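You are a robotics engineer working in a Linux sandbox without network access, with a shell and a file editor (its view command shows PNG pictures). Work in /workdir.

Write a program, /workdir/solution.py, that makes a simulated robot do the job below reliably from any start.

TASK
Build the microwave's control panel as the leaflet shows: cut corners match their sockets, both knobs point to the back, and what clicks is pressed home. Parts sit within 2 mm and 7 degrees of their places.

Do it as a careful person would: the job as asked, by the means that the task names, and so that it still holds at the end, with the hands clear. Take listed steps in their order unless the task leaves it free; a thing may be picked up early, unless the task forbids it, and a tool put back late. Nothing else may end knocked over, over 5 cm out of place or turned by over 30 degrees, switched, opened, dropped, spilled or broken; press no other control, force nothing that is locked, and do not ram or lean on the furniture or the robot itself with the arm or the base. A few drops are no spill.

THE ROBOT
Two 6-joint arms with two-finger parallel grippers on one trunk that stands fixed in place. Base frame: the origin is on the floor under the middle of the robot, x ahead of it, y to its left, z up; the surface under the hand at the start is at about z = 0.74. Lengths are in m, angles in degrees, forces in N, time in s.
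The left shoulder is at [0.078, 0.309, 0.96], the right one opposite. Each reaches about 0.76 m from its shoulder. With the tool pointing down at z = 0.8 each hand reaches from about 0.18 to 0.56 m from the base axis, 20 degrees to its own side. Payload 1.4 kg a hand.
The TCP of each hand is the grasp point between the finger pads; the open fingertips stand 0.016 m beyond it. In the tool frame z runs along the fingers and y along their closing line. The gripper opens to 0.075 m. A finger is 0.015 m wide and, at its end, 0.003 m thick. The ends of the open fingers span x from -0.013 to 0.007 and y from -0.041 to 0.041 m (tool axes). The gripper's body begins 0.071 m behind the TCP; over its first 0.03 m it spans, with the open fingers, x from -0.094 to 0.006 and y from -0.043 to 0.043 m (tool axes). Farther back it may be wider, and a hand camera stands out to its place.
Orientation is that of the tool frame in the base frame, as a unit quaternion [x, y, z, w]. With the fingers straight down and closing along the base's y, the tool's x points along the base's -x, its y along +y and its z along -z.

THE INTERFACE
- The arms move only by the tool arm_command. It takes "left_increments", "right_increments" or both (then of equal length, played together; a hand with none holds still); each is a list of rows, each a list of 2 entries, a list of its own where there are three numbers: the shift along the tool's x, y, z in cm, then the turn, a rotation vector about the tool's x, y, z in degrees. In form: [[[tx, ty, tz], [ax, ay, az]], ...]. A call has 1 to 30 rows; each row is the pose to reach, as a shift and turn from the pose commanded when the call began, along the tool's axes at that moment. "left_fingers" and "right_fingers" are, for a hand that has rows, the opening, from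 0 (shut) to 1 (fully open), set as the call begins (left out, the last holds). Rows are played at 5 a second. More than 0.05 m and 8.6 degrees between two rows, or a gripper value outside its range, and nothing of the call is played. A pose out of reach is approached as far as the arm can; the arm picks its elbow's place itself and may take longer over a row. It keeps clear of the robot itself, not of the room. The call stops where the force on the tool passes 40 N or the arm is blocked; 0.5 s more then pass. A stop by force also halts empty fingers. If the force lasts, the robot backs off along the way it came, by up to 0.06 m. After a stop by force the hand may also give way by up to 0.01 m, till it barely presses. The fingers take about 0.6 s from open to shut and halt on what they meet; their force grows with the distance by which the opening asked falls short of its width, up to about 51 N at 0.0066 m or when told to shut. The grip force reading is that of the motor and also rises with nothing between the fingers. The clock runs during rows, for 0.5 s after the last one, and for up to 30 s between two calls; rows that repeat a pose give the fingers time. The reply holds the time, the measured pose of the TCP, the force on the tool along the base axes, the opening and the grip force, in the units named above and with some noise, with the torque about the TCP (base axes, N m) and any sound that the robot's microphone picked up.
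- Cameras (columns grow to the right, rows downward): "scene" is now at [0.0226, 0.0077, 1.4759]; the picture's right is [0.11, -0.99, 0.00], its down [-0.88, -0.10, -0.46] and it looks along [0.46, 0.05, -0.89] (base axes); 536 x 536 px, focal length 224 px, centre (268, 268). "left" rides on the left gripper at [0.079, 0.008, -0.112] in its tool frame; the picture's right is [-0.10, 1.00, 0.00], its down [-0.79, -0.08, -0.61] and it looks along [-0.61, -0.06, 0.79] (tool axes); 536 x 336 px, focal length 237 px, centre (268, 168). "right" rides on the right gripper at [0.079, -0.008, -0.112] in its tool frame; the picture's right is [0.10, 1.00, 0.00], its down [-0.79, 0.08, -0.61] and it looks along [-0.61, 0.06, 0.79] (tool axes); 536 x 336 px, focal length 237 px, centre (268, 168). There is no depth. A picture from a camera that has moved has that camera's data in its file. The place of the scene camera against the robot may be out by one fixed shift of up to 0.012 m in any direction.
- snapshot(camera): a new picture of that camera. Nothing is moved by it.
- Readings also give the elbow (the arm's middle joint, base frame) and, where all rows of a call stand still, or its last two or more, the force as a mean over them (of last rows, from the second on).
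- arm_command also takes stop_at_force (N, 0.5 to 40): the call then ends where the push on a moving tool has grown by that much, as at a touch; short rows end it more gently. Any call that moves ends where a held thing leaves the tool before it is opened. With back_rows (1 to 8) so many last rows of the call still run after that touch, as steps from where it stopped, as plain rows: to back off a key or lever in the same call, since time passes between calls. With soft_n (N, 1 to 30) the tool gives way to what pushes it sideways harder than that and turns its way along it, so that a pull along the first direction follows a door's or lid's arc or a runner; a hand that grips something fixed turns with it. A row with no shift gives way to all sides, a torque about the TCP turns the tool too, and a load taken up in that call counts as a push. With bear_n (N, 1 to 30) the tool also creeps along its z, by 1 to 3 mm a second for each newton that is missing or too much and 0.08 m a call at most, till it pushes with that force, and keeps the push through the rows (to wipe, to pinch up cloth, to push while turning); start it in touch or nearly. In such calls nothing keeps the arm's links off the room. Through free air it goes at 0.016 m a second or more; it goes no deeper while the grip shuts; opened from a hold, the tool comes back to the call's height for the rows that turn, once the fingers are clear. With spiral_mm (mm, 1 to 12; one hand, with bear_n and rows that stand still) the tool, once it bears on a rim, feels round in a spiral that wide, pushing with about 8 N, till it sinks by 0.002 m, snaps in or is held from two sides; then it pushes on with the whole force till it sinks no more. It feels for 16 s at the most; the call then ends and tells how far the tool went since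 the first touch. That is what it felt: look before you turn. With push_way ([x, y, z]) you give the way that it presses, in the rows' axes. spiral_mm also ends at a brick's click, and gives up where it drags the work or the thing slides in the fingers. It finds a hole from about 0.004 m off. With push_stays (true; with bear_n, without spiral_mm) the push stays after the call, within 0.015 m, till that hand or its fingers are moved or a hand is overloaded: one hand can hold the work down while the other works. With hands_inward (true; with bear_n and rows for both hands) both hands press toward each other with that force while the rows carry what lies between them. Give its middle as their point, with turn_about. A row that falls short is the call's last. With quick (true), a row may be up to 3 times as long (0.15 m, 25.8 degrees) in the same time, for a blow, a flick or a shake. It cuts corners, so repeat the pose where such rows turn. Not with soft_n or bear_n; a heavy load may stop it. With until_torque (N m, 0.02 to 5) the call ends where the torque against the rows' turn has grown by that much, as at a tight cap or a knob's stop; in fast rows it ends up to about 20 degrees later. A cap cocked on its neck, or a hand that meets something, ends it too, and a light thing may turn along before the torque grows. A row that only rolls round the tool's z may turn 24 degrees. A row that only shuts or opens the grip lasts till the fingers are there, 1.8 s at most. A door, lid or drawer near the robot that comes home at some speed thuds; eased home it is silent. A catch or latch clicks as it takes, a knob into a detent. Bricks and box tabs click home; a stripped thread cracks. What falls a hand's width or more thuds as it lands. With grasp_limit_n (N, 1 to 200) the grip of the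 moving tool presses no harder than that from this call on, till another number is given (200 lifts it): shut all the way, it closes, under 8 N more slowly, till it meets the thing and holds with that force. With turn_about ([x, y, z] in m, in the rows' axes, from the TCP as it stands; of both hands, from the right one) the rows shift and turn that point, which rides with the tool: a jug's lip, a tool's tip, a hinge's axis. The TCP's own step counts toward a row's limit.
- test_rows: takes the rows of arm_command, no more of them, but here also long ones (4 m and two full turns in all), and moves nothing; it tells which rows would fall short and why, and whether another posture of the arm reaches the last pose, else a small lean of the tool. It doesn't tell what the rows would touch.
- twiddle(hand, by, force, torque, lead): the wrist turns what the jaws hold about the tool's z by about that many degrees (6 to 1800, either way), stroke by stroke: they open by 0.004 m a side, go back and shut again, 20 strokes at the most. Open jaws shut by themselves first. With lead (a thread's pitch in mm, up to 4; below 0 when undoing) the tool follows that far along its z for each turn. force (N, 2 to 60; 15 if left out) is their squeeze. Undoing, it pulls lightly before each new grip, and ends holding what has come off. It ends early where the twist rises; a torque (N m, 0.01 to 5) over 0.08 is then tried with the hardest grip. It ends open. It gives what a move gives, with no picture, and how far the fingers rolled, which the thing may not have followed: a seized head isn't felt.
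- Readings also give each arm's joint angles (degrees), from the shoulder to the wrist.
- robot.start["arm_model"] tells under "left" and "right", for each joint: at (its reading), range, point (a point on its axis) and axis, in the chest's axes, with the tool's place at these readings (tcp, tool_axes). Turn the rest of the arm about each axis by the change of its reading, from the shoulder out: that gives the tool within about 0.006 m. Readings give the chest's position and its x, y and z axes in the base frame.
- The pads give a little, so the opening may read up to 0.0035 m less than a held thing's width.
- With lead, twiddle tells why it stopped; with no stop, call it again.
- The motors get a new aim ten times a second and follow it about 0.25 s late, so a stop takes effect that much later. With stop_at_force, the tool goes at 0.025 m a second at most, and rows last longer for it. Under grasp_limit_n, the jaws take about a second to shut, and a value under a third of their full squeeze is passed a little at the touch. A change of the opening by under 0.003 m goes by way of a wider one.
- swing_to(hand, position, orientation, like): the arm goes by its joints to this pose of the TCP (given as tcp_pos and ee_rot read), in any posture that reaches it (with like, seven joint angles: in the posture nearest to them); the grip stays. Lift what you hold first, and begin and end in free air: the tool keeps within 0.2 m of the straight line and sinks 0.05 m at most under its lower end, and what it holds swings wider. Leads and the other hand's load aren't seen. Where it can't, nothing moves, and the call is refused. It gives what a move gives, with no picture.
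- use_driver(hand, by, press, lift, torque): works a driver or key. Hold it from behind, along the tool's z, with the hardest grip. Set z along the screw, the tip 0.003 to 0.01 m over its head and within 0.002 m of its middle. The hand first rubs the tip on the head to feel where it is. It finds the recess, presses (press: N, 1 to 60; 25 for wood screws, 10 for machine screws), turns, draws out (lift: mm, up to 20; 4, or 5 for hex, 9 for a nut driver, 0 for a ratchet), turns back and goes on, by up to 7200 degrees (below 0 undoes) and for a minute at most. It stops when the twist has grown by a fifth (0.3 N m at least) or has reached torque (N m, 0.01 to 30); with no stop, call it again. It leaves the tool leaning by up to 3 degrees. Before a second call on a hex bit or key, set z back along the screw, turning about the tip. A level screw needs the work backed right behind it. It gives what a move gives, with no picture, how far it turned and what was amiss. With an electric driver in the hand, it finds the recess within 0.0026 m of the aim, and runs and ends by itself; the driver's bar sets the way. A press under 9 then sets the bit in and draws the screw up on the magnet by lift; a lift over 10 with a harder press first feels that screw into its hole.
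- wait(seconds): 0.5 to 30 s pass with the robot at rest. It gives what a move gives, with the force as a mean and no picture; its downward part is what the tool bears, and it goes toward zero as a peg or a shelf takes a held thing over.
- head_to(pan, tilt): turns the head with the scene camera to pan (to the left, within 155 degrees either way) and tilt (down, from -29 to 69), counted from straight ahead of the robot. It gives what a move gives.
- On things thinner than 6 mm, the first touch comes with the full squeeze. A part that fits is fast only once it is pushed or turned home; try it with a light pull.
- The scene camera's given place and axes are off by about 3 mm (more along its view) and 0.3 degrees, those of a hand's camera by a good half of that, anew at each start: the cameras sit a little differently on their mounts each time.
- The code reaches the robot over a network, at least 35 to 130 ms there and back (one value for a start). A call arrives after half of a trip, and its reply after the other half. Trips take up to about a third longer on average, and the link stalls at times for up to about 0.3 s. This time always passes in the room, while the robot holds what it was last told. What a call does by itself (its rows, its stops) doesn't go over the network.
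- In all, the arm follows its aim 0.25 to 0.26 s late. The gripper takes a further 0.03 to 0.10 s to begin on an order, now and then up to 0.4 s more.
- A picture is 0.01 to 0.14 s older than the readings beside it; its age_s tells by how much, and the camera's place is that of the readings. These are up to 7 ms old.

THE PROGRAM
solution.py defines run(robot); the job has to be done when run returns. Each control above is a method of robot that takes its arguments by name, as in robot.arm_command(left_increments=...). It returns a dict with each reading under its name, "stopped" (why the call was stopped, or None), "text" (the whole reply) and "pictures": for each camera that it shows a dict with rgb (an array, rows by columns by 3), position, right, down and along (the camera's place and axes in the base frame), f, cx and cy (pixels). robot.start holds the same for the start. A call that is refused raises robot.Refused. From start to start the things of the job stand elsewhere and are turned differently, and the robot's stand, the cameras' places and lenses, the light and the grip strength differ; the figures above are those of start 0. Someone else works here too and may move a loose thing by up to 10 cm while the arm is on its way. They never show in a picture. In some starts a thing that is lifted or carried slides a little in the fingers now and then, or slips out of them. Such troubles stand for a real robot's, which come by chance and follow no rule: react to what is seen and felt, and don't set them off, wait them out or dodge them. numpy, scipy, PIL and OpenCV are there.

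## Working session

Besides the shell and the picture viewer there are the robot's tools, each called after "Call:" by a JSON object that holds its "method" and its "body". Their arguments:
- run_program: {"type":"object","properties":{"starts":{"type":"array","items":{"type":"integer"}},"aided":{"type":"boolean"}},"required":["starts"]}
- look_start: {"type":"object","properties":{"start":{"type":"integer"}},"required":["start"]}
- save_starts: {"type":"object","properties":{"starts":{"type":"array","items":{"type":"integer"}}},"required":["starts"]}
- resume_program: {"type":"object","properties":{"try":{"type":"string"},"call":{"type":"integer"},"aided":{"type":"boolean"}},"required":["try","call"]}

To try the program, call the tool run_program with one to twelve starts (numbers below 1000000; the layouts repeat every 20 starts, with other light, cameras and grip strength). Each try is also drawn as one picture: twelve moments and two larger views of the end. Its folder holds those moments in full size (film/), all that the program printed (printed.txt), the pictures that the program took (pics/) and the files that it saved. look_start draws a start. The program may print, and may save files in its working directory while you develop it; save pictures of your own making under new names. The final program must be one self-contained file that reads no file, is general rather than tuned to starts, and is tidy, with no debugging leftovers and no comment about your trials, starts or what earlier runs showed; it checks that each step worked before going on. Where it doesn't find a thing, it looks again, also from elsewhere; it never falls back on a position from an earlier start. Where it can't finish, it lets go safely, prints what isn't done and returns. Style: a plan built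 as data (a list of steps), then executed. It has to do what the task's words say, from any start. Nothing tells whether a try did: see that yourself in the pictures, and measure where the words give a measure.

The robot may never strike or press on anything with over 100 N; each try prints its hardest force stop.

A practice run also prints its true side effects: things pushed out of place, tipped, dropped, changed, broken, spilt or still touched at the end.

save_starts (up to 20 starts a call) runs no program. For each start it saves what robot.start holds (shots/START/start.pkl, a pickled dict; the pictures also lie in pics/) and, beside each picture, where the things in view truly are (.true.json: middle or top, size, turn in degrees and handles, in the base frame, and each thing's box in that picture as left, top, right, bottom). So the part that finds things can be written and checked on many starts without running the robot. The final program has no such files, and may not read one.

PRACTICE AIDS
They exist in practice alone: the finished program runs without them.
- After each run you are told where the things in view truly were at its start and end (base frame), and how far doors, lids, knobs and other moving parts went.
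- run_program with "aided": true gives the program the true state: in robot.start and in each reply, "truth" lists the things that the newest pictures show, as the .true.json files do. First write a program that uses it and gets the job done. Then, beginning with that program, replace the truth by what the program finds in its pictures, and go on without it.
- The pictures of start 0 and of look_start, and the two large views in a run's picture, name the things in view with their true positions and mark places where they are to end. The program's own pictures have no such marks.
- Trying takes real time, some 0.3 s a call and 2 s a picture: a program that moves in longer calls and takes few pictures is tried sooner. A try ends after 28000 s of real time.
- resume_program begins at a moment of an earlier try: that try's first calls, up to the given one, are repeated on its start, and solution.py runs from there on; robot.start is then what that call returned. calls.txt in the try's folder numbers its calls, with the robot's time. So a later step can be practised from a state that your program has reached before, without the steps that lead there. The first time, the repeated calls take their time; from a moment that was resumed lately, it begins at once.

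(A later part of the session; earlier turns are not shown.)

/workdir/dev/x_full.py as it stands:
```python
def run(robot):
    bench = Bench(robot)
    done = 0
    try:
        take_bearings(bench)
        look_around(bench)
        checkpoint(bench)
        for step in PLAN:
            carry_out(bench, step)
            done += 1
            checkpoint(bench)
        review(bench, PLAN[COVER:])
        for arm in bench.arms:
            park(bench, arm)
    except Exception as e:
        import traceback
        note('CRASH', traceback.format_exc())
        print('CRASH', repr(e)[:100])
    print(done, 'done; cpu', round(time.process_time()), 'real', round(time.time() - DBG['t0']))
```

```bash
cd /workdir; wc -l src/*.py dev/x_full.py dev/dbg.py
```

```text
   103 src/a_geometry.py
    80 src/b_shapes.py
   135 src/c_parts.py
    40 src/d_kinematics.py
   152 src/e_fitting.py
   235 src/f_arm.py
   348 src/g_seeing.py
    87 src/h_planning.py
   121 src/i_routes.py
   274 src/j_handling.py
   281 src/k_seating.py
   169 src/l_job.py
    19 dev/x_full.py
    56 dev/dbg.py
  2100 total
```

```bash
cd /workdir; cat src/a_*.py src/b_*.py src/c_*.py
```

```text
"""Builds the microwave's control panel with two arms and their hand cameras.

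Lengths are in mm and angles in degrees. The world frame is the base frame, lowered to the table top.
A pose is a 4 x 4 matrix. A part's frame has its origin under the part's middle; on the finished panel
its x runs from left to right and its y points to the back.
"""
import re
from dataclasses import dataclass

import cv2
import numpy as np
from scipy.spatial.transform import Rotation

# ---------------------------------------------------------------- geometry

UP = np.array([0.0, 0.0, 1.0])


def rot(vector):
    return Rotation.from_rotvec(np.reshape(vector, (-1, 3)), degrees=True).as_matrix().reshape(np.shape(vector) + (3,))


def turn(axis, angle):
    """Rotations about the x, y or z axis (0, 1, 2); the angle may be an array."""
    angle = np.radians(angle)
    R = np.zeros(np.shape(angle) + (3, 3))
    i, j = (axis + 1) % 3, (axis + 2) % 3
    R[..., axis, axis] = 1
    R[..., i, i] = R[..., j, j] = np.cos(angle)
    R[..., j, i] = np.sin(angle)
    R[..., i, j] = -R[..., j, i]
    return R


def frame(p=(0, 0, 0), R=None, yaw=0.0):
    R = turn(2, yaw) if R is None else R
    T = np.zeros(np.broadcast_shapes(np.shape(p)[:-1], R.shape[:-2]) + (4, 4))
    T[..., :3, :3], T[..., :3, 3], T[..., 3, 3] = R, p, 1
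    return T


def inv(T):
    R = np.swapaxes(T[..., :3, :3], -1, -2)
    return frame(-(R @ T[..., :3, 3:])[..., 0], R)


def apply(T, X):
    X = np.asarray(X, float)
    return X @ np.swapaxes(T[..., :3, :3], -1, -2) + (T[..., None, :3, 3] if X.ndim > 1 else T[..., :3, 3])


def nudge(d):
    """The pose for a shift and a rotation vector."""
    d = np.asarray(d, float)
    return frame(d[..., :3], rot(d[..., 3:]))


def gap(A, B):
    """The shift and rotation vector from pose A to pose B, along A's axes."""
    D = inv(A) @ B
    vector = Rotation.from_matrix(D[..., :3, :3].reshape(-1, 3, 3)).as_rotvec(degrees=True)
    return np.concatenate([D[..., :3, 3], vector.reshape(D.shape[:-2] + (3,))], -1)


def carry_over(T):
    """The matrix that turns a small nudge of the frame T into the same motion as a nudge of its parent frame."""
    R = T[:3, :3]
    return np.block([[R, np.radians(np.cross(T[:3, 3], R.T).T)], [np.zeros((3, 3)), R]])


def raised(T, height):
    return frame(np.multiply.outer(height, UP)) @ T


def yaw_of(T):
    return np.degrees(np.arctan2(T[..., 1, 0], T[..., 0, 0]))


def tilt_of(T):
    return np.degrees(np.arccos(np.clip(T[..., 2, 2], -1, 1)))


def level(T, z=0.0):
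    return frame([T[0, 3], T[1, 3], z], yaw=yaw_of(T))


def apart(A, B):
    return np.linalg.norm(A[..., :2, 3] - B[..., :2, 3], axis=-1)


def wrap(angle, period=360.0):
    return (angle + period / 2) % period - period / 2


def unit(v):
    return v / np.maximum(np.linalg.norm(v, axis=-1, keepdims=True), 1e-9)


def pointing(heading, pitch):
    """Tool axes with the fingers down, the camera looking along the heading and the fingers lifted toward it by the pitch."""
    return turn(2, heading) @ turn(1, 180 - np.asarray(pitch, float))


# ---------------------------------------------------------------- shapes

PAINT = dict(table=(105, 122, 148), board=(35, 125, 55), cream=(205, 195, 175), steel=(140, 138, 130),
             black=(50, 50, 52), white=(215, 212, 205), red=(205, 40, 40), green=(35, 140, 50), pane=(65, 95, 65),
             orange=(205, 120, 35), brown=(115, 70, 45), wood=(160, 110, 70), blue=(45, 95, 175),
             zinc=(150, 143, 115), brass=(150, 125, 50), fascia=(185, 185, 185))
PAINTS = list(PAINT)
RGB = np.array(list(PAINT.values()), float)


def rect(width, depth, cut=0.0, at=(0, 0)):
    x, y = width / 2, depth / 2
    corner = [(x, y - cut), (x - cut, y)] if cut else [(x, y)]
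    return np.array([(-x, -y), (x, -y), *corner, (-x, y)]) + at


def span(x0, x1, y0, y1):
    return rect(abs(x1 - x0), abs(y1 - y0), at=((x0 + x1) / 2, (y0 + y1) / 2))


def disc(diameter, at=(0, 0), corners=16):
    angle = np.arange(corners) * 2 * np.pi / corners
    return diameter / 2 * np.c_[np.cos(angle), np.sin(angle)] + at


def grown(outline, by):
    after = unit(np.roll(outline, -1, 0) - outline)[:, ::-1] * [1, -1]
    before = np.roll(after, 1, 0)
    return outline + by * (before + after) / (1 + (before * after).sum(1))[:, None]


def prism(outline, z0, z1, paint, top=None, T=np.eye(4)):
    """A convex solid: its lower corners, its upper corners and its paint."""
    top = outline if top is None else top
    return apply(T, np.c_[outline, np.full(len(top), z0)]), apply(T, np.c_[top, np.full(len(top), z1)]), paint


def decal(outline, z, paint):
    return prism(outline, z - 0.2, z + 0.05, paint)


def ring(inner, outer, z0, z1, paint):
    return [prism(np.array([outer[i - 1], outer[i], inner[i], inner[i - 1]]), z0, z1, paint) for i in range(len(inner))]


class Shape:
    """Convex solids, with their faces for casting rays and points along their edges for fitting."""

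    def __init__(self, solids, step=1.5):
        normals, offsets, paints, self.first, points = [], [], [], [], []
        for low, high, paint in solids:
            n = len(low)
            sides = unit(np.cross(np.roll(low, -1, 0) - low, high - low))
            top = unit(np.cross(high, np.roll(high, -1, 0)).sum(0))
            self.first.append(len(normals))
            normals += [*sides, top, -top]
            offsets += [*(sides * low).sum(1), top @ high[0], -top @ low[0]]
            paints += [PAINTS.index(paint)] * (n + 2)
            for i in range(n if step else 0):
                j = (i + 1) % n
                for a, b, other, rounded in ((low[i], low[j], -top, 0), (high[i], high[j], top, 0), (low[j], high[j], sides[j], n > 12)):
                    count = int(np.linalg.norm(b - a) / step + 0.61)
                    points += [np.r_[a + (b - a) * (k + 0.5) / count, unit(b - a), sides[i], other, rounded] for k in range(count)]
        self.solids, self.normals, self.offsets, self.paints = solids, np.array(normals), np.array(offsets), np.array(paints)
        self.points, self.tangents, self.face_a, self.face_b, rounded = np.hsplit(np.reshape(points, (-1, 13)), [3, 6, 9, 12])
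        self.rounded = rounded[:, 0] > 0
        self.corners = np.vstack([np.vstack(solid[:2]) for solid in solids])

    def cast(self, T, rays):
        """Depth and face at which a camera's rays meet the shape, posed at T before it (inf and -1 for a miss)."""
        slope = (self.normals @ T[:3, :3].T).astype('f4') @ rays.T.astype('f4')
        slope[slope == 0] = 1e-9
        meet = (self.offsets - self.normals @ inv(T)[:3, 3]).astype('f4')[:, None] / slope
        enter = np.where(slope < 0, meet, np.float32(-1e9))
        near = np.maximum.reduceat(enter, self.first)
        far = np.minimum.reduceat(np.where(slope > 0, meet, np.float32(1e9)), self.first)
        depth = np.where((near < far) & (near > 0), near, np.inf).min(0)
        return depth, np.where(np.isfinite(depth), (enter == depth).argmax(0), -1)


# ---------------------------------------------------------------- the parts, the board and the hand


@dataclass
class Grip:
    """Where the fingers take a part: along its x, at which heading, how wide, with their tips how high, and how much wider they may open."""
    x: float
    heading: float
    width: float
    tip: float
    room: float = 20.0


@dataclass(eq=False)
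class Kind:
    """A sort of part; it looks the same when turned by its period."""
    name: str
    colour: str
    shape: Shape
    period: float
    grips: list

    def __post_init__(self):
        self.size = np.ptp(self.shape.corners, axis=0)
        self.round = any(grip.heading % 90 for grip in self.grips)


def box_grips(width, depth, tip):
    return [Grip(0, heading, width if heading % 180 else depth, tip) for heading in (-90, 0, 90, 180)]


def round_grips(diameter, tip):
    return [Grip(0, heading, diameter, tip) for heading in range(-150, 181, 30)]


def shafted(outline, paint):
    return Shape([prism(outline, 0, 15.9, paint), prism(disc(11.3), 15.9, 17.7, 'brass'), prism(disc(5.6), 15.9, 33.7, 'steel')])


def capped(base, shoulder, cap, height, paint, marks=()):
    return Shape([prism(base, 0, shoulder, paint), prism(cap, shoulder, height - 1.5, paint),
                  prism(cap, height - 1.5, height, paint, grown(cap, -1.5)), *marks])


def knob(diameter):
    pointer = span(-1, 1, 0.13 * diameter, 0.45 * diameter)
    return Shape([prism(disc(diameter - 0.3, corners=32), 0, 16.9, 'white'), decal(pointer, 17.3, 'black')])


def fascia():
    def block(x0, x1, y0, y1, z0=13.2):
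        return prism(span(x0, x1, y0, y1), z0, 16, 'fascia')

    solids, x = [block(-160, 160, -29.1, -27, 0), block(-160, 160, 27, 29.1, 0)], -160
    for at, width, depth in ((-114, 43.6, 19.7), (-44, 8, 8), (14, 8, 8), (74, 14.8, 20.7), (98, 14.8, 20.7), (126, 19.7, 27.8)):
        left, right = at - width / 2, at + width / 2
        solids += [block(x, left, -27, 27), block(left, right, depth / 2, 27), block(left, right, -27, -depth / 2)]
        x = right
    return Shape(solids + [block(x, 160, -27, 27)], 2.5)


def fuse():
    lying = frame([0, 0, 3], turn(0, 90))
    return Shape([prism(disc(6), -10, 10, 'white', T=lying), prism(disc(6.2), 10, 16, 'steel', T=lying),
                  prism(disc(6.2), -16, -10, 'steel', T=lying)], 1.0)


def board():
    solids = [prism(rect(329.1, 67.3), -BOARD_TOP, -1.4, 'black'), prism(rect(319.2, 57.5), -1.4, 0, 'board')]
    for x, outline in ((-114, rect(50, 28, 7)), (-74, rect(16, 22, 5)), (-44, rect(30, 34, 8)), (14, rect(42, 42, 10)),
                       (50, disc(16)), (74, rect(12, 20)), (98, rect(12, 20)), (126, rect(24, 34))):
        solids += ring(grown(outline, 0.67) + (x, 0), grown(outline, 2.6) + (x, 0), 0, RIM, 'cream')
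    for x in POSTS[:, 0]:
        solids += [prism(disc(11.1, (x, 0)), 0, 7.5, 'cream'), prism(disc(6, (x, 0)), 7.5, 18, 'cream')]
    return Shape(solids, 2.5)


def fingers(opening, step=0.0):
    solids = []
    for side in (-1, 1):
        tip, middle, root = (span(x0, x1, side * (opening / 2 + y0), side * (opening / 2 + y1))
                             for x0, x1, y0, y1 in ((-7, 4.6, 0.4, 3.3), (-25.6, 6.9, -0.4, 6.9), (-73, 7.3, 6.2, 22.3)))
        solids += [prism(middle, -14, 16, 'black', tip), prism(root, -52, -14, 'black', middle)]
    return Shape(solids, step)


def palm(opening):
    half = opening / 2
    return Shape([prism(span(-100, 9, -max(48, half + 24), max(48, half + 24)), -110, -60, 'black')]
                 + [prism(span(-80, 8, side * (half + 4), side * (half + 24)), -60, -52, 'black') for side in (-1, 1)], 0)


BOARD_TOP, RIM, GROOVE = 16.6, 4.75, 12.0
POSTS = np.array([(-151.0, 0, 0), (151.0, 0, 0)])
BOARD = board()
CLIPS = Shape([prism(span(-22.5, -13.5, side * 9.5, side * 15.5), 0, 11, 'steel') for side in (-1, 1)], 0)
BOLT_TABS = Shape([prism(rect(376, 26), -BOARD_TOP, -8, 'black')], 0)
STRIPES = [decal(rect(11, 1.5, at=(0, y)), 30.5, 'white') for y in (-4, 0, 4)]

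FUSE = Kind('fuse', 'white', fuse(), 180, [Grip(0, heading, 32, 0.8) for heading in (0, 180)])
BLOCK = Kind('grooved block', 'warm', Shape([prism(rect(40, 16), 0, 14, 'wood')]), 180, [])
BUZZER = Kind('buzzer', 'dark', Shape([prism(disc(15.7, corners=24), 0, 12.9, 'black'), decal(disc(3, corners=8), 12.9, 'steel')], 1.0),
              30, round_grips(16, 6.5))
RELAY = Kind('relay', 'warm', Shape([prism(rect(16, 22, 5.1), 0, 16.1, 'orange')], 1.0), 360, box_grips(16, 22, 7.5))
DISPLAY = Kind('display module', 'blue', Shape([prism(rect(49.7, 27.7, 7), 0, 16.7, 'blue'), decal(rect(38, 16), 16.7, 'black')]),
               360, box_grips(50, 28, 7.5))
TIMER = Kind('timer', 'warm', shafted(rect(42, 42, 10), 'zinc'), 360, box_grips(42, 42, 7.5))
SELECTOR = Kind('selector', 'warm', shafted(rect(30, 34, 8), 'brown'), 360, box_grips(30, 34, 7.5))
SWITCH = Kind('microswitch', 'dark', Shape([prism(rect(11.9, 19.9), 0, 13.1, 'black'), prism(rect(4, 6), 13.1, 15.5, 'white')], 1.0),
              180, box_grips(12, 20, 6.5))
PLUNGER = Kind('door plunger', 'dark', capped(rect(24, 34), 17.6, rect(18.7, 26.7), 30.5, 'black', STRIPES), 180, box_grips(24, 34, 8))
START_KEY = Kind('start keycap', 'green', capped(rect(16.8, 24.8), 8.3, rect(13.5, 19.6), 21.6, 'green'), 180, box_grips(13.7, 19.8, 12))
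STOP_KEY = Kind('stop keycap', 'red', capped(rect(16.8, 24.8), 8.3, rect(13.5, 19.6), 21.6, 'red'), 180, box_grips(13.7, 19.8, 12))
FASCIA = Kind('fascia', 'white', fascia(), 360, [Grip(x, heading, 58, 5) for x in (-30, 0, 30) for heading in (0, 180)]
              + [Grip(x, heading, width, 9.5, 11) for x, width in ((98.8, 34.8), (-147.9, 24.2), (147.9, 24.2)) for heading in (-90, 90)])
BEZEL = Kind('bezel', 'dark', Shape(ring(rect(42.8, 18.3), rect(51.8, 27.8), 3.1, 11.2, 'black') + [prism(rect(42.8, 18.3), 0, 3.4, 'pane')]),
             180, box_grips(52, 28, 4.8))
SMALL_KNOB = Kind('small knob', 'white', knob(28), 360, round_grips(28, 5))
LARGE_KNOB = Kind('large knob', 'white', knob(38), 360, round_grips(38, 5))
KNOBS, KEYS = (SMALL_KNOB, LARGE_KNOB), (START_KEY, STOP_KEY)
PANEL = Shape(BOARD.solids[:2] + [(low + 7.5 * UP, high + 7.5 * UP, paint) for low, high, paint in FASCIA.shape.solids], 2.5)
KINDS = (FUSE, BLOCK, BUZZER, RELAY, DISPLAY, TIMER, SELECTOR, SWITCH, PLUNGER, START_KEY, STOP_KEY, FASCIA, BEZEL, SMALL_KNOB, LARGE_KNOB)


@dataclass(eq=False)
class Thing:
    """A part in the world, with how well and from how far it was last seen; it is askew if it does not stand flat on the table."""
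    kind: Kind
    pose: np.ndarray
    score: float = 1.0
    distance: float = 0.0
    fitted: bool = False
    askew: bool = False
```

```bash
cd /workdir; cat src/d_*.py src/e_*.py src/f_*.py
```

```text
# ---------------------------------------------------------------- kinematics

SHOULDER_OUT, UPPER_ARM, FOREARM, FOREARM_BEND, WRIST_LINK = 20.0, 264.0, 252.2, 13.76, 74.0
WRIST_TO_TCP = np.array([44.0, 0.0, 166.3])
JOINT_LOW = np.array([-140.0, -85.0, 27.0, -86.0, -86.0, -116.0])
JOINT_HIGH = np.array([140.0, 116.0, 172.0, 86.0, 86.0, 116.0])


def forward(q):
    """The tool pose, from the point where the arm's first axis passes the shoulder's height."""
    q = np.asarray(q, float)
    upper, fore, wrist = q[..., 1], q[..., 1] + q[..., 2] - FOREARM_BEND, q[..., 1:4].sum(-1)
    p = UPPER_ARM * turn(1, upper)[..., 2] + FOREARM * turn(1, fore)[..., 2] + WRIST_LINK * turn(1, wrist)[..., 2]
    R = turn(1, wrist) @ turn(0, q[..., 4]) @ turn(2, q[..., 5])
    return frame(yaw=q[..., 0]) @ frame(p + [SHOULDER_OUT, 0, 0] + R @ WRIST_TO_TCP, R)


def inverse(T):
    """The joint angles for tool poses; the elbow's is below its limit where the arm is too short."""
    centre = T[..., :3, 3] - T[..., :3, :3] @ WRIST_TO_TCP
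    azimuth = np.degrees(np.arctan2(centre[..., 1], centre[..., 0]))
    R = turn(2, -azimuth) @ T[..., :3, :3]
    wrist = np.arctan2(R[..., 0, 2], R[..., 2, 2]) % (2 * np.pi)
    out = np.hypot(centre[..., 0], centre[..., 1]) - SHOULDER_OUT - WRIST_LINK * np.sin(wrist)
    up = centre[..., 2] - WRIST_LINK * np.cos(wrist)
    cosine = (out ** 2 + up ** 2 - UPPER_ARM ** 2 - FOREARM ** 2) / (2 * UPPER_ARM * FOREARM)
    bend = np.arccos(np.clip(cosine, -1, 1))
    upper = np.arctan2(out, up) - np.arctan2(FOREARM * np.sin(bend), UPPER_ARM + FOREARM * np.cos(bend))
    elbow = bend + np.radians(FOREARM_BEND)
    side, roll = -np.arcsin(np.clip(R[..., 1, 2], -1, 1)), np.arctan2(R[..., 1, 0], R[..., 1, 1])
    return np.degrees(np.stack([np.radians(azimuth), upper, elbow, wrist - upper - elbow, side, roll], -1))


def jacobian(q):
    """Shift and turn of the tool along the base's axes for a degree of each joint."""
    T = forward(q)
    local = gap(T, forward(q + 0.01 * np.eye(6))) * 100
    return np.vstack([T[:3, :3] @ local[:, :3].T, T[:3, :3] @ local[:, 3:].T])


# ---------------------------------------------------------------- fitting shapes to pictures


def sample(image, uv):
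    uv = uv.astype('f4')
    return cv2.remap(image, uv[..., 0], uv[..., 1], cv2.INTER_LINEAR, borderMode=cv2.BORDER_REPLICATE)


def tone(rgb):
    """Brightness, warmth and greenness, all as logarithms."""
    r, g, b = np.moveaxis(np.log(rgb + 8.0), -1, 0)
    return np.stack([(r + g + b) / 3, r - b, g - (r + b) / 2], -1).astype('f4')


def knowledge(*sigmas):
    return np.diag(np.array(sigmas, float) ** -2)


class View:
    """A picture with the world pose of its camera and the shapes (in the camera's frame) that always block it."""

    def __init__(self, picture, pose, blockers=()):
        self.rgb = np.asarray(picture['rgb'])[:, :, :3].astype('f4')
        self.focus, self.centre = picture['f'], np.array([picture['cx'], picture['cy']]) - 0.5
        self.size = np.array(self.rgb.shape[1::-1])
        self.tone = tone(self.rgb)
        self.pose, self.blockers = pose, list(blockers)

    def project(self, P):
        return P[..., :2] / np.maximum(P[..., 2:], 1.0) * self.focus + self.centre

    def pixel(self, X):
        return self.project(apply(inv(self.pose), X))

    def rays(self, uv):
        return np.concatenate([(uv - self.centre) / self.focus, np.ones_like(uv[..., :1])], -1)

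    def ground(self, uv, height):
        """Where the rays through these pixels come down to that height."""
        rays = self.rays(np.asarray(uv, float)) @ self.pose[:3, :3].T
        return self.pose[:3, 3] + rays * (height - self.pose[2, 3]) / np.minimum(rays[..., 2:], -1e-3)

    def inside(self, uv, margin=3):
        return ((uv > margin) & (uv < self.size - 1 - margin)).all(-1)

    def cover(self, shapes, margin=0):
        """The pixels of shapes that are posed in the camera's frame."""
        mask = np.zeros(self.rgb.shape[:2], 'u1')
        for shape, T in shapes:
            for low, high, _ in shape.solids:
                P = apply(T, np.vstack([low, high]))
                if P[:, 2].max() > 10:
                    uv = self.project(np.c_[P[:, :2], np.maximum(P[:, 2], 10)])
                    cv2.fillConvexPoly(mask, cv2.convexHull(np.round(uv * 8).astype('i4')), 1, shift=3)
        return cv2.dilate(mask, np.ones((2 * margin + 1,) * 2, 'u1')) > 0


class Edges:
    """The edge points that a view shows of a shape at T before the camera, and how they move with a nudge of T."""

    def __init__(self, view, shape, T, blockers=(), margin=3):
        eye = inv(T)[:3, 3] - shape.points
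        a, b = (eye * shape.face_a).sum(1) > 0, (eye * shape.face_b).sum(1) > 0
        P = apply(T, shape.points)
        uv = view.project(P)
        normal = unit(view.project(P + shape.tangents @ T[:3, :3].T) - uv)[:, ::-1] * [1, -1]
        index = np.flatnonzero(np.where(shape.rounded, a != b, a | b) & (P[:, 2] > 20) & view.inside(uv, margin))
        index = index[shape.cast(T, view.rays(uv[index]))[0] > P[index, 2] - 0.4]
        for other, pose in blockers:
            near = view.project(apply(pose, other.corners))
            suspect = index[((uv[index] > near.min(0) - 3) & (uv[index] < near.max(0) + 3)).all(1)]
            for side in (-2, 2) if len(suspect) else ():
                depth = other.cast(pose, view.rays(uv[suspect] + side * normal[suspect]))[0]
                index = np.setdiff1d(index, suspect[depth < P[suspect, 2] - 1])
        faces = np.array([shape.cast(T, view.rays(uv[index] + side * normal[index]))[1] for side in (-0.8, 0.8)])
        paints = np.where(faces < 0, 0, shape.paints[faces])
        creased = (paints[0] > 0) & ((shape.normals[faces[0]] * shape.normals[faces[1]]).sum(1) < 0.8)
        keep = (paints[0] != paints[1]) | creased
        self.index, self.paints = index[keep], paints[:, keep]
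        self.P, self.uv, self.normal = P[self.index], uv[self.index], normal[self.index]
        self.painted = self.paints[0] != self.paints[1]
        slope = np.c_[self.normal, -(self.normal * self.P[:, :2]).sum(1) / self.P[:, 2]] * view.focus / self.P[:, 2:] @ T[:3, :3]
        self.J = np.c_[slope, np.radians(np.cross(shape.points[self.index], slope))]

    def steps(self, view, reach, by_paint):
        """For each point, the four strongest colour steps across the edge: their distances in pixels and their weights."""
        along = np.arange(-reach - 1, reach + 1.01, 0.5)
        line = self.uv[:, None] + along[:, None] * self.normal[:, None]
        sideways = (self.normal[:, ::-1] * [1, -1])[:, None]
        profile = sum(sample(view.rgb, line + k * sideways) for k in (-1, 0, 1)) / 3
        change = profile[:, 3:] + profile[:, 2:-1] - profile[:, 1:-2] - profile[:, :-3]
        if by_paint:
            strength = np.maximum((change * unit(RGB[self.paints[1]] - RGB[self.paints[0]])[:, None]).sum(2), 0)
        else:
            strength = np.linalg.norm(change, axis=2)
        before, peak, after = strength[:, :-2], strength[:, 1:-1], strength[:, 2:]
        at = along[2:-3] + 0.25 + 0.25 * (before - after) / np.minimum(before + after - 2 * peak, -1e-6)
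        peak = np.where((peak > before) & (peak >= after), peak, 0)
        best = np.argsort(-peak, 1)[:, :4]
        weight = np.minimum(np.take_along_axis(peak, best, 1) / 40, 1) ** 2 * np.where(self.painted, 1, 0.5)[:, None]
        return np.take_along_axis(at, best, 1).clip(-reach - 1, reach + 1), weight


@dataclass
class Fit:
    pose: np.ndarray
    information: np.ndarray
    support: float
    count: int


def fit_edges(view, shape, T, prior, blockers=(), reaches=(4, 2.5), expected=None, by_paint=False, bias=np.zeros((6, 6))):
    """Moves the shape, posed at T before the camera, onto the picture's edges, held to the expected pose by the prior."""
    expected = T if expected is None else expected
    for reach in reaches:
        edges = Edges(view, shape, T, view.blockers + list(blockers))
        if len(edges.uv) < 8:
            return Fit(T, np.zeros((6, 6)), 0.0, 0)
        at, weight = edges.steps(view, reach, by_paint)
        pull, move = prior @ gap(T, expected), np.zeros(6)
        for sigma in np.geomspace(reach / 2, 0.7, 6):
            share = weight * np.exp(-0.5 * ((at - (edges.J @ move)[:, None]) / sigma) ** 2)
            share /= share.sum(1, keepdims=True) + 0.15
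            information = edges.J.T @ (edges.J * share.sum(1, keepdims=True)) / (2 * sigma ** 2)
            soften = np.linalg.inv(np.eye(6) + information @ bias)
            information = soften @ information
            move = np.linalg.solve(information + prior, soften @ edges.J.T @ (share * at).sum(1) / (2 * sigma ** 2) + pull)
        T = T @ nudge(move)
    counted = edges.painted if edges.painted.any() else slice(None)
    return Fit(T, information, share.sum(1)[counted].mean(), len(edges.uv))


def search_edges(view, shape, T, spread, rng, blockers=()):
    """A cross-entropy search for the pose, within that covariance of T, at which the paints change where they should."""
    edges = Edges(view, shape, T, view.blockers + list(blockers))
    chosen = rng.permutation(np.flatnonzero(edges.painted))[:300]
    if len(chosen) < 20:
        return T
    scale = np.array([0.6, 1.2, 1.2], 'f4')
    points, normal = shape.points[edges.index[chosen]], edges.normal[chosen]
    way = unit((tone(RGB)[edges.paints[1, chosen]] - tone(RGB)[edges.paints[0, chosen]]) * scale) * scale
    mean, prior = np.zeros(6), np.linalg.inv(spread)
    for blur in (5, 4, 3, 2.5, 2, 1.5, 1, 1):
        soft = cv2.GaussianBlur(view.tone, (0, 0), blur * 0.7)
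        moves = rng.multivariate_normal(mean, spread, 800)
        uv = view.project(apply(T @ nudge(moves), points))
        step = ((sample(soft, uv + blur * normal) - sample(soft, uv - blur * normal)) * way).sum(2)
        best = moves[np.argsort(0.004 * (moves @ prior * moves).sum(1) - np.tanh(step / 0.35).mean(1))[:40]]
        mean, spread = best.mean(0), np.cov(best.T) * 1.4 + 1e-6 * np.eye(6)
    return T @ nudge(mean)


# ---------------------------------------------------------------- the arms

TABLE_HEIGHT = 740.0
FULL_OPENING = 75.0
STIFFNESS = np.array([80.0, 80, 80, 10, 10, 10])
FRICTION = np.array([0.27, 0.9, 0.65, 0.4, 0.35, 0.36])
BACKLASH = np.array([0.13, 0.05, 0.0, 0.0, 0.08, 0.05])
JOINT_GRAIN = np.array([0.03, 0.06, 0.1, 0.12, 0.1, 0.25])
# An arm's errors: joint offsets, shift and tilt of its root, nudge of its camera, backlash.
ERROR_SIGMAS = np.r_[[3.0] * 6, 5, 5, 10, 0.2, 0.2, 0.3, 0.3, 0.8, 0.15, 0.15, 0.15, [0.05] * 6]


class Trouble(Exception):
    """Something went other than planned; the step is taken up again from what can be seen."""


class Stopped(Trouble):
    """The robot ended a move by itself."""


class Arm:
    """Moves one soft arm to world poses, allowing for its calibration errors and for the friction in its joints."""

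    def __init__(self, robot, side, sounds):
        self.robot, self.side, self.sounds = robot, side, sounds
        start = robot.start
        first, second = 1000 * (start['chest position'] + np.array(start['arm_model'][side]['point'][:2]) @ start['chest axes'])
        self.root = frame([first[0], first[1], second[2]])
        self.outward = np.sign(first[1])
        self.errors = np.zeros(len(ERROR_SIGMAS))
        self.friction, self.sag, self.way, self.load = FRICTION.copy(), np.zeros(6), np.zeros(6), np.zeros(6)
        self.sightings, self.held, self.in_hand, self.hand_doubt = [], None, None, None
        self.read(start)
        self.aim, self.adrift = self.q.copy(), False
        picture = start['pictures'][side]
        axes = Rotation.from_matrix(np.c_[picture['right'], picture['down'], picture['along']]).as_matrix()
        self.given_mount = inv(self.root @ forward(self.q)) @ frame(1000 * np.array(picture['position']), axes)

    def read(self, reply):
        tool = frame(1000 * np.array(reply[f'{self.side}_tcp_pos']), Rotation.from_quat(reply[f'{self.side}_ee_rot']).as_matrix())
        self.q = inverse(inv(self.root) @ tool)
        self.opening = 1000 * reply[f'{self.side}_opening']
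        self.reply = reply
        self.sounds += re.findall('snap|pop', ' '.join(re.findall('heard:.*', reply['text'])))

    def footing(self, errors):
        tilt = np.concatenate([errors[..., 6:11], np.zeros_like(errors[..., :1])], -1)
        return raised(self.root, -TABLE_HEIGHT) @ nudge(tilt)

    @staticmethod
    def true_joints(q, aim, errors):
        return q + errors[..., :6] - (BACKLASH + errors[..., 17:]) * np.tanh((aim - q) / 0.15)

    def camera_for(self, q, aim, errors):
        return self.footing(errors) @ forward(self.true_joints(q, aim, errors)) @ self.given_mount @ nudge(errors[..., 11:17])

    @property
    def joints(self):
        return self.true_joints(self.q, self.aim, self.errors)

    @property
    def mount(self):
        return self.given_mount @ nudge(self.errors[11:17])

    @property
    def pose(self):
        return self.pose_at(self.joints)

    def pose_at(self, joints):
        return self.footing(self.errors) @ forward(joints)

    def joints_at(self, T):
        return inverse(inv(self.footing(self.errors)) @ T)

    def leeway(self, T):
        """How far the joints stay from their limits at these poses."""
        joints = self.joints_at(T)
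        read = joints - self.errors[:6]
        return np.minimum(np.minimum(read, joints) - JOINT_LOW, JOINT_HIGH - read).min(-1)

    def play(self, aims, opening=None, **options):
        """Sends joint aims as rows, with more between those that lie far apart, and notes what is heard meanwhile."""
        if opening is not None:
            options[f'{self.side}_fingers'] = float(np.clip(opening / FULL_OPENING, 0, 1))
        aims = np.vstack([self.aim, aims])
        steps = gap(forward(aims[:-1]), forward(aims[1:]))
        counts = np.maximum(np.linalg.norm(steps[:, :3], axis=1) // 44, np.linalg.norm(steps[:, 3:], axis=1) // 7.5) + 1
        aims = between(aims, np.r_[0, np.cumsum(counts)], np.arange(1, counts.sum() + 1))
        for rows in np.array_split(aims, -(-len(aims) // 30)):
            reply = self.robot.arm_command(**{f'{self.side}_increments': as_rows(gap(forward(self.aim), forward(rows)))}, **options)
            self.read(reply)
            self.aim = rows[-1]
            trace_call(self, reply)  #D
            self.adrift |= bool(reply['stopped']) or 'out of reach' in reply['text']
            if reply['stopped']:
                self.aim, self.way, self.load = self.q.copy(), np.zeros(6), np.zeros(6)
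                raise Stopped(f"the {self.side} arm was stopped: {reply['stopped']}")
            if any(float(length) > 0.0025 for length in re.findall(r'short by ([\d.]+) m', reply['text'])):
                raise Trouble(f'the {self.side} arm fell short')

    def realign(self):
        """Makes sure, in free air, that the robot's commanded pose is the aim on record."""
        if self.adrift:
            self.aim, self.way, self.load = self.q.copy(), np.zeros(6), np.zeros(6)
            T = self.root @ forward(self.aim)
            self.read(self.robot.swing_to(hand=self.side, position=(T[:3, 3] / 1000).tolist(), like=list(self.reply[f'{self.side}_joint angles']),
                                          orientation=Rotation.from_matrix(T[:3, :3]).as_quat().tolist()))
            trace_call(self, self.reply)  #D
            note('NOTE realigned', self.aim - self.q)  #D
            self.adrift = False

    def relax(self):
        """Takes all push off the hand where it stands."""
        aim, self.way, self.load = self.q + self.sag, np.zeros(6), np.zeros(6)
        self.play(np.linspace(self.aim, aim, 4)[1:])

    def aims_along(self, path):
        """The aims for true joint angles: each joint is aimed past its goal by what friction holds back. Also tells which joints move."""
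        before = self.joints
        aims, aim, turned_at = [], self.aim - self.load, before
        for joints in path:
            moving = np.abs(joints - turned_at) > JOINT_GRAIN
            self.way = np.where(moving, np.sign(joints - turned_at), self.way)
            turned_at = np.where(moving, joints, turned_at)
            aim = np.where(turned_at != before, joints - self.errors[:6] + self.sag + self.way * self.friction, aim)
            aims.append(aim)
        return np.array(aims), turned_at != before

    def follow(self, path, opening=None, pace=1.0, learn=True):
        """Goes along true joint angles, easing in and out, and learns from where the joints come to rest."""
        path = np.vstack([self.joints, path])
        poses = forward(path)
        steps = gap(poses[:-1], poses[1:])
        effort = np.max([np.linalg.norm(steps[:, :3], axis=1) / 36, np.linalg.norm(steps[:, 3:], axis=1) / 5.5,
                         np.abs(np.diff(path, axis=0)).max(1) / 9], axis=0) / pace
        marks = np.r_[0, np.cumsum(effort + 1e-9)]
        count = 1
        while (strides := np.minimum(1, np.minimum(0.4 * np.arange(1, count + 1), 0.06 * 2.5 ** np.arange(count)[::-1]))).sum() < marks[-1]:
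            count += 1
        aims, moved = self.aims_along(between(path, marks, np.cumsum(strides) / strides.sum() * marks[-1]))
        before = (self.q, self.aim, self.sag, self.friction, path[0])  #D
        self.load = np.zeros(6)
        self.play(aims, opening)
        trace_move(self, before, aims, path, moved, learn)  #D
        if learn:
            miss = np.where(moved, path[-1] - self.joints, 0).clip(-0.6, 0.6)
            self.friction = (self.friction + 0.06 * self.way * miss).clip(0.4 * FRICTION, 2 * FRICTION)
            self.sag = (self.sag + 0.3 * miss).clip(-3, 3)

    def work(self, strokes, at):
        """Goes through strokes of (rows, tool pose, force), pushing with that world force at the tool's point `at`.

        The joints are springs, so aiming them off by the torque that the force needs gives the force without tilting the hand.
        """
        keys = [np.r_[self.joints, self.load]]
        for _, T, force in strokes:
            joints = self.joints_at(T)
            J = jacobian(joints)
            torque = J[:3].T @ force + np.radians(J[3:].T @ np.cross(T[:3, :3] @ at, force))
            keys.append(np.r_[joints, np.degrees(np.degrees(torque) / 1000 / STIFFNESS)])
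        marks = np.cumsum([0] + [rows for rows, _, _ in strokes])
        path, loads = np.hsplit(between(np.array(keys), marks, np.arange(1, marks[-1] + 1)), 2)
        aims, self.load = self.aims_along(path)[0] + loads, loads[-1]
        self.play(aims)

    def glide(self, T, opening=None, pace=0.6, learn=True):
        """Goes straight to a pose."""
        if self.leeway(T) < -4:
            raise Trouble(f'the {self.side} arm does not reach there')
        way = gap(self.pose, T)
        count = int(np.linalg.norm(way) / 10) + 1
        path = self.joints_at(self.pose @ nudge(np.outer(np.arange(1, count + 1) / count, way)))
        self.follow(path, opening, pace, learn)

    def settle(self, T, sideways, upward):
        for _ in range(5):
            miss = self.pose[:3, 3] - T[:3, 3]
            note('  settle', miss)  #D
            if np.hypot(*miss[:2]) < sideways and abs(miss[2]) < upward:
                break
            self.glide(T, pace=0.2)

    def grip(self, opening, **options):
        self.play([self.aim] * 4, opening, **options)

    def allows(self, path):
        """Whether the robot would go along these joint angles without meeting itself."""
        steps = gap(forward(self.aim), forward(path - self.errors[:6]))
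        try:
            text = self.robot.test_rows(**{f'{self.side}_increments': as_rows(steps)})['text']
        except self.robot.Refused:
            return False
        DBG['calls'] += 1  #D
        if 'short' in text: note('  test', text)  #D
        return 'short' not in text


def between(points, marks, times):
    return np.stack([np.interp(times, marks, column) for column in points.T], -1)


def as_rows(steps):
    """Rows for the robot; a turn that passes 180 degrees is carried on, not folded back."""
    for before, step in zip(steps, steps[1:]):
        if np.linalg.norm(step[3:] - before[3:]) > 200:
            step[3:] -= 360 * unit(step[3:])
    return [[(step[:3] / 10).tolist(), step[3:].tolist()] for step in steps]


def calibrate(arms, board, board_sigmas, rounds):
    """Fits both arms' errors and the board's place to the sightings of the board. Returns the place and the covariance."""
    count = len(ERROR_SIGMAS)
    x = np.concatenate([arm.errors for arm in arms] + [np.zeros(3)])
    prior = knowledge(*ERROR_SIGMAS, *ERROR_SIGMAS, *board_sigmas)
    for _ in range(rounds):
        normal, slope = prior.copy(), -prior @ x
        for i, arm in enumerate(arms):
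            if not arm.sightings:
                continue
            q, aim, camera, whitener = (np.array(column) for column in zip(*arm.sightings))
            columns = np.r_[i * count + np.arange(count), 2 * count + np.arange(3)]
            trials = (x[columns] + np.vstack([np.zeros(len(columns)), 1e-3 * np.eye(len(columns))]))[:, None]
            place = board @ frame(trials[..., -3:] * [1, 1, 0], yaw=trials[..., -1])
            miss = (whitener @ gap(place @ camera, arm.camera_for(q, aim, trials[..., :count]))[..., None])[..., 0]
            size = np.linalg.norm(miss[0], axis=1, keepdims=True)
            miss /= np.sqrt(1 + (size / max(4, 2 * np.median(size))) ** 2)
            J = (miss[1:] - miss[0]).reshape(len(columns), -1) / 1e-3
            normal[np.ix_(columns, columns)] += J @ J.T
            slope[columns] -= J @ miss[0].ravel()
        x = x + np.linalg.solve(normal, slope)
    for i, arm in enumerate(arms):
        arm.errors = x[i * count:(i + 1) * count]
    return board @ frame([x[-3], x[-2], 0], yaw=x[-1]), np.linalg.inv(normal)
```

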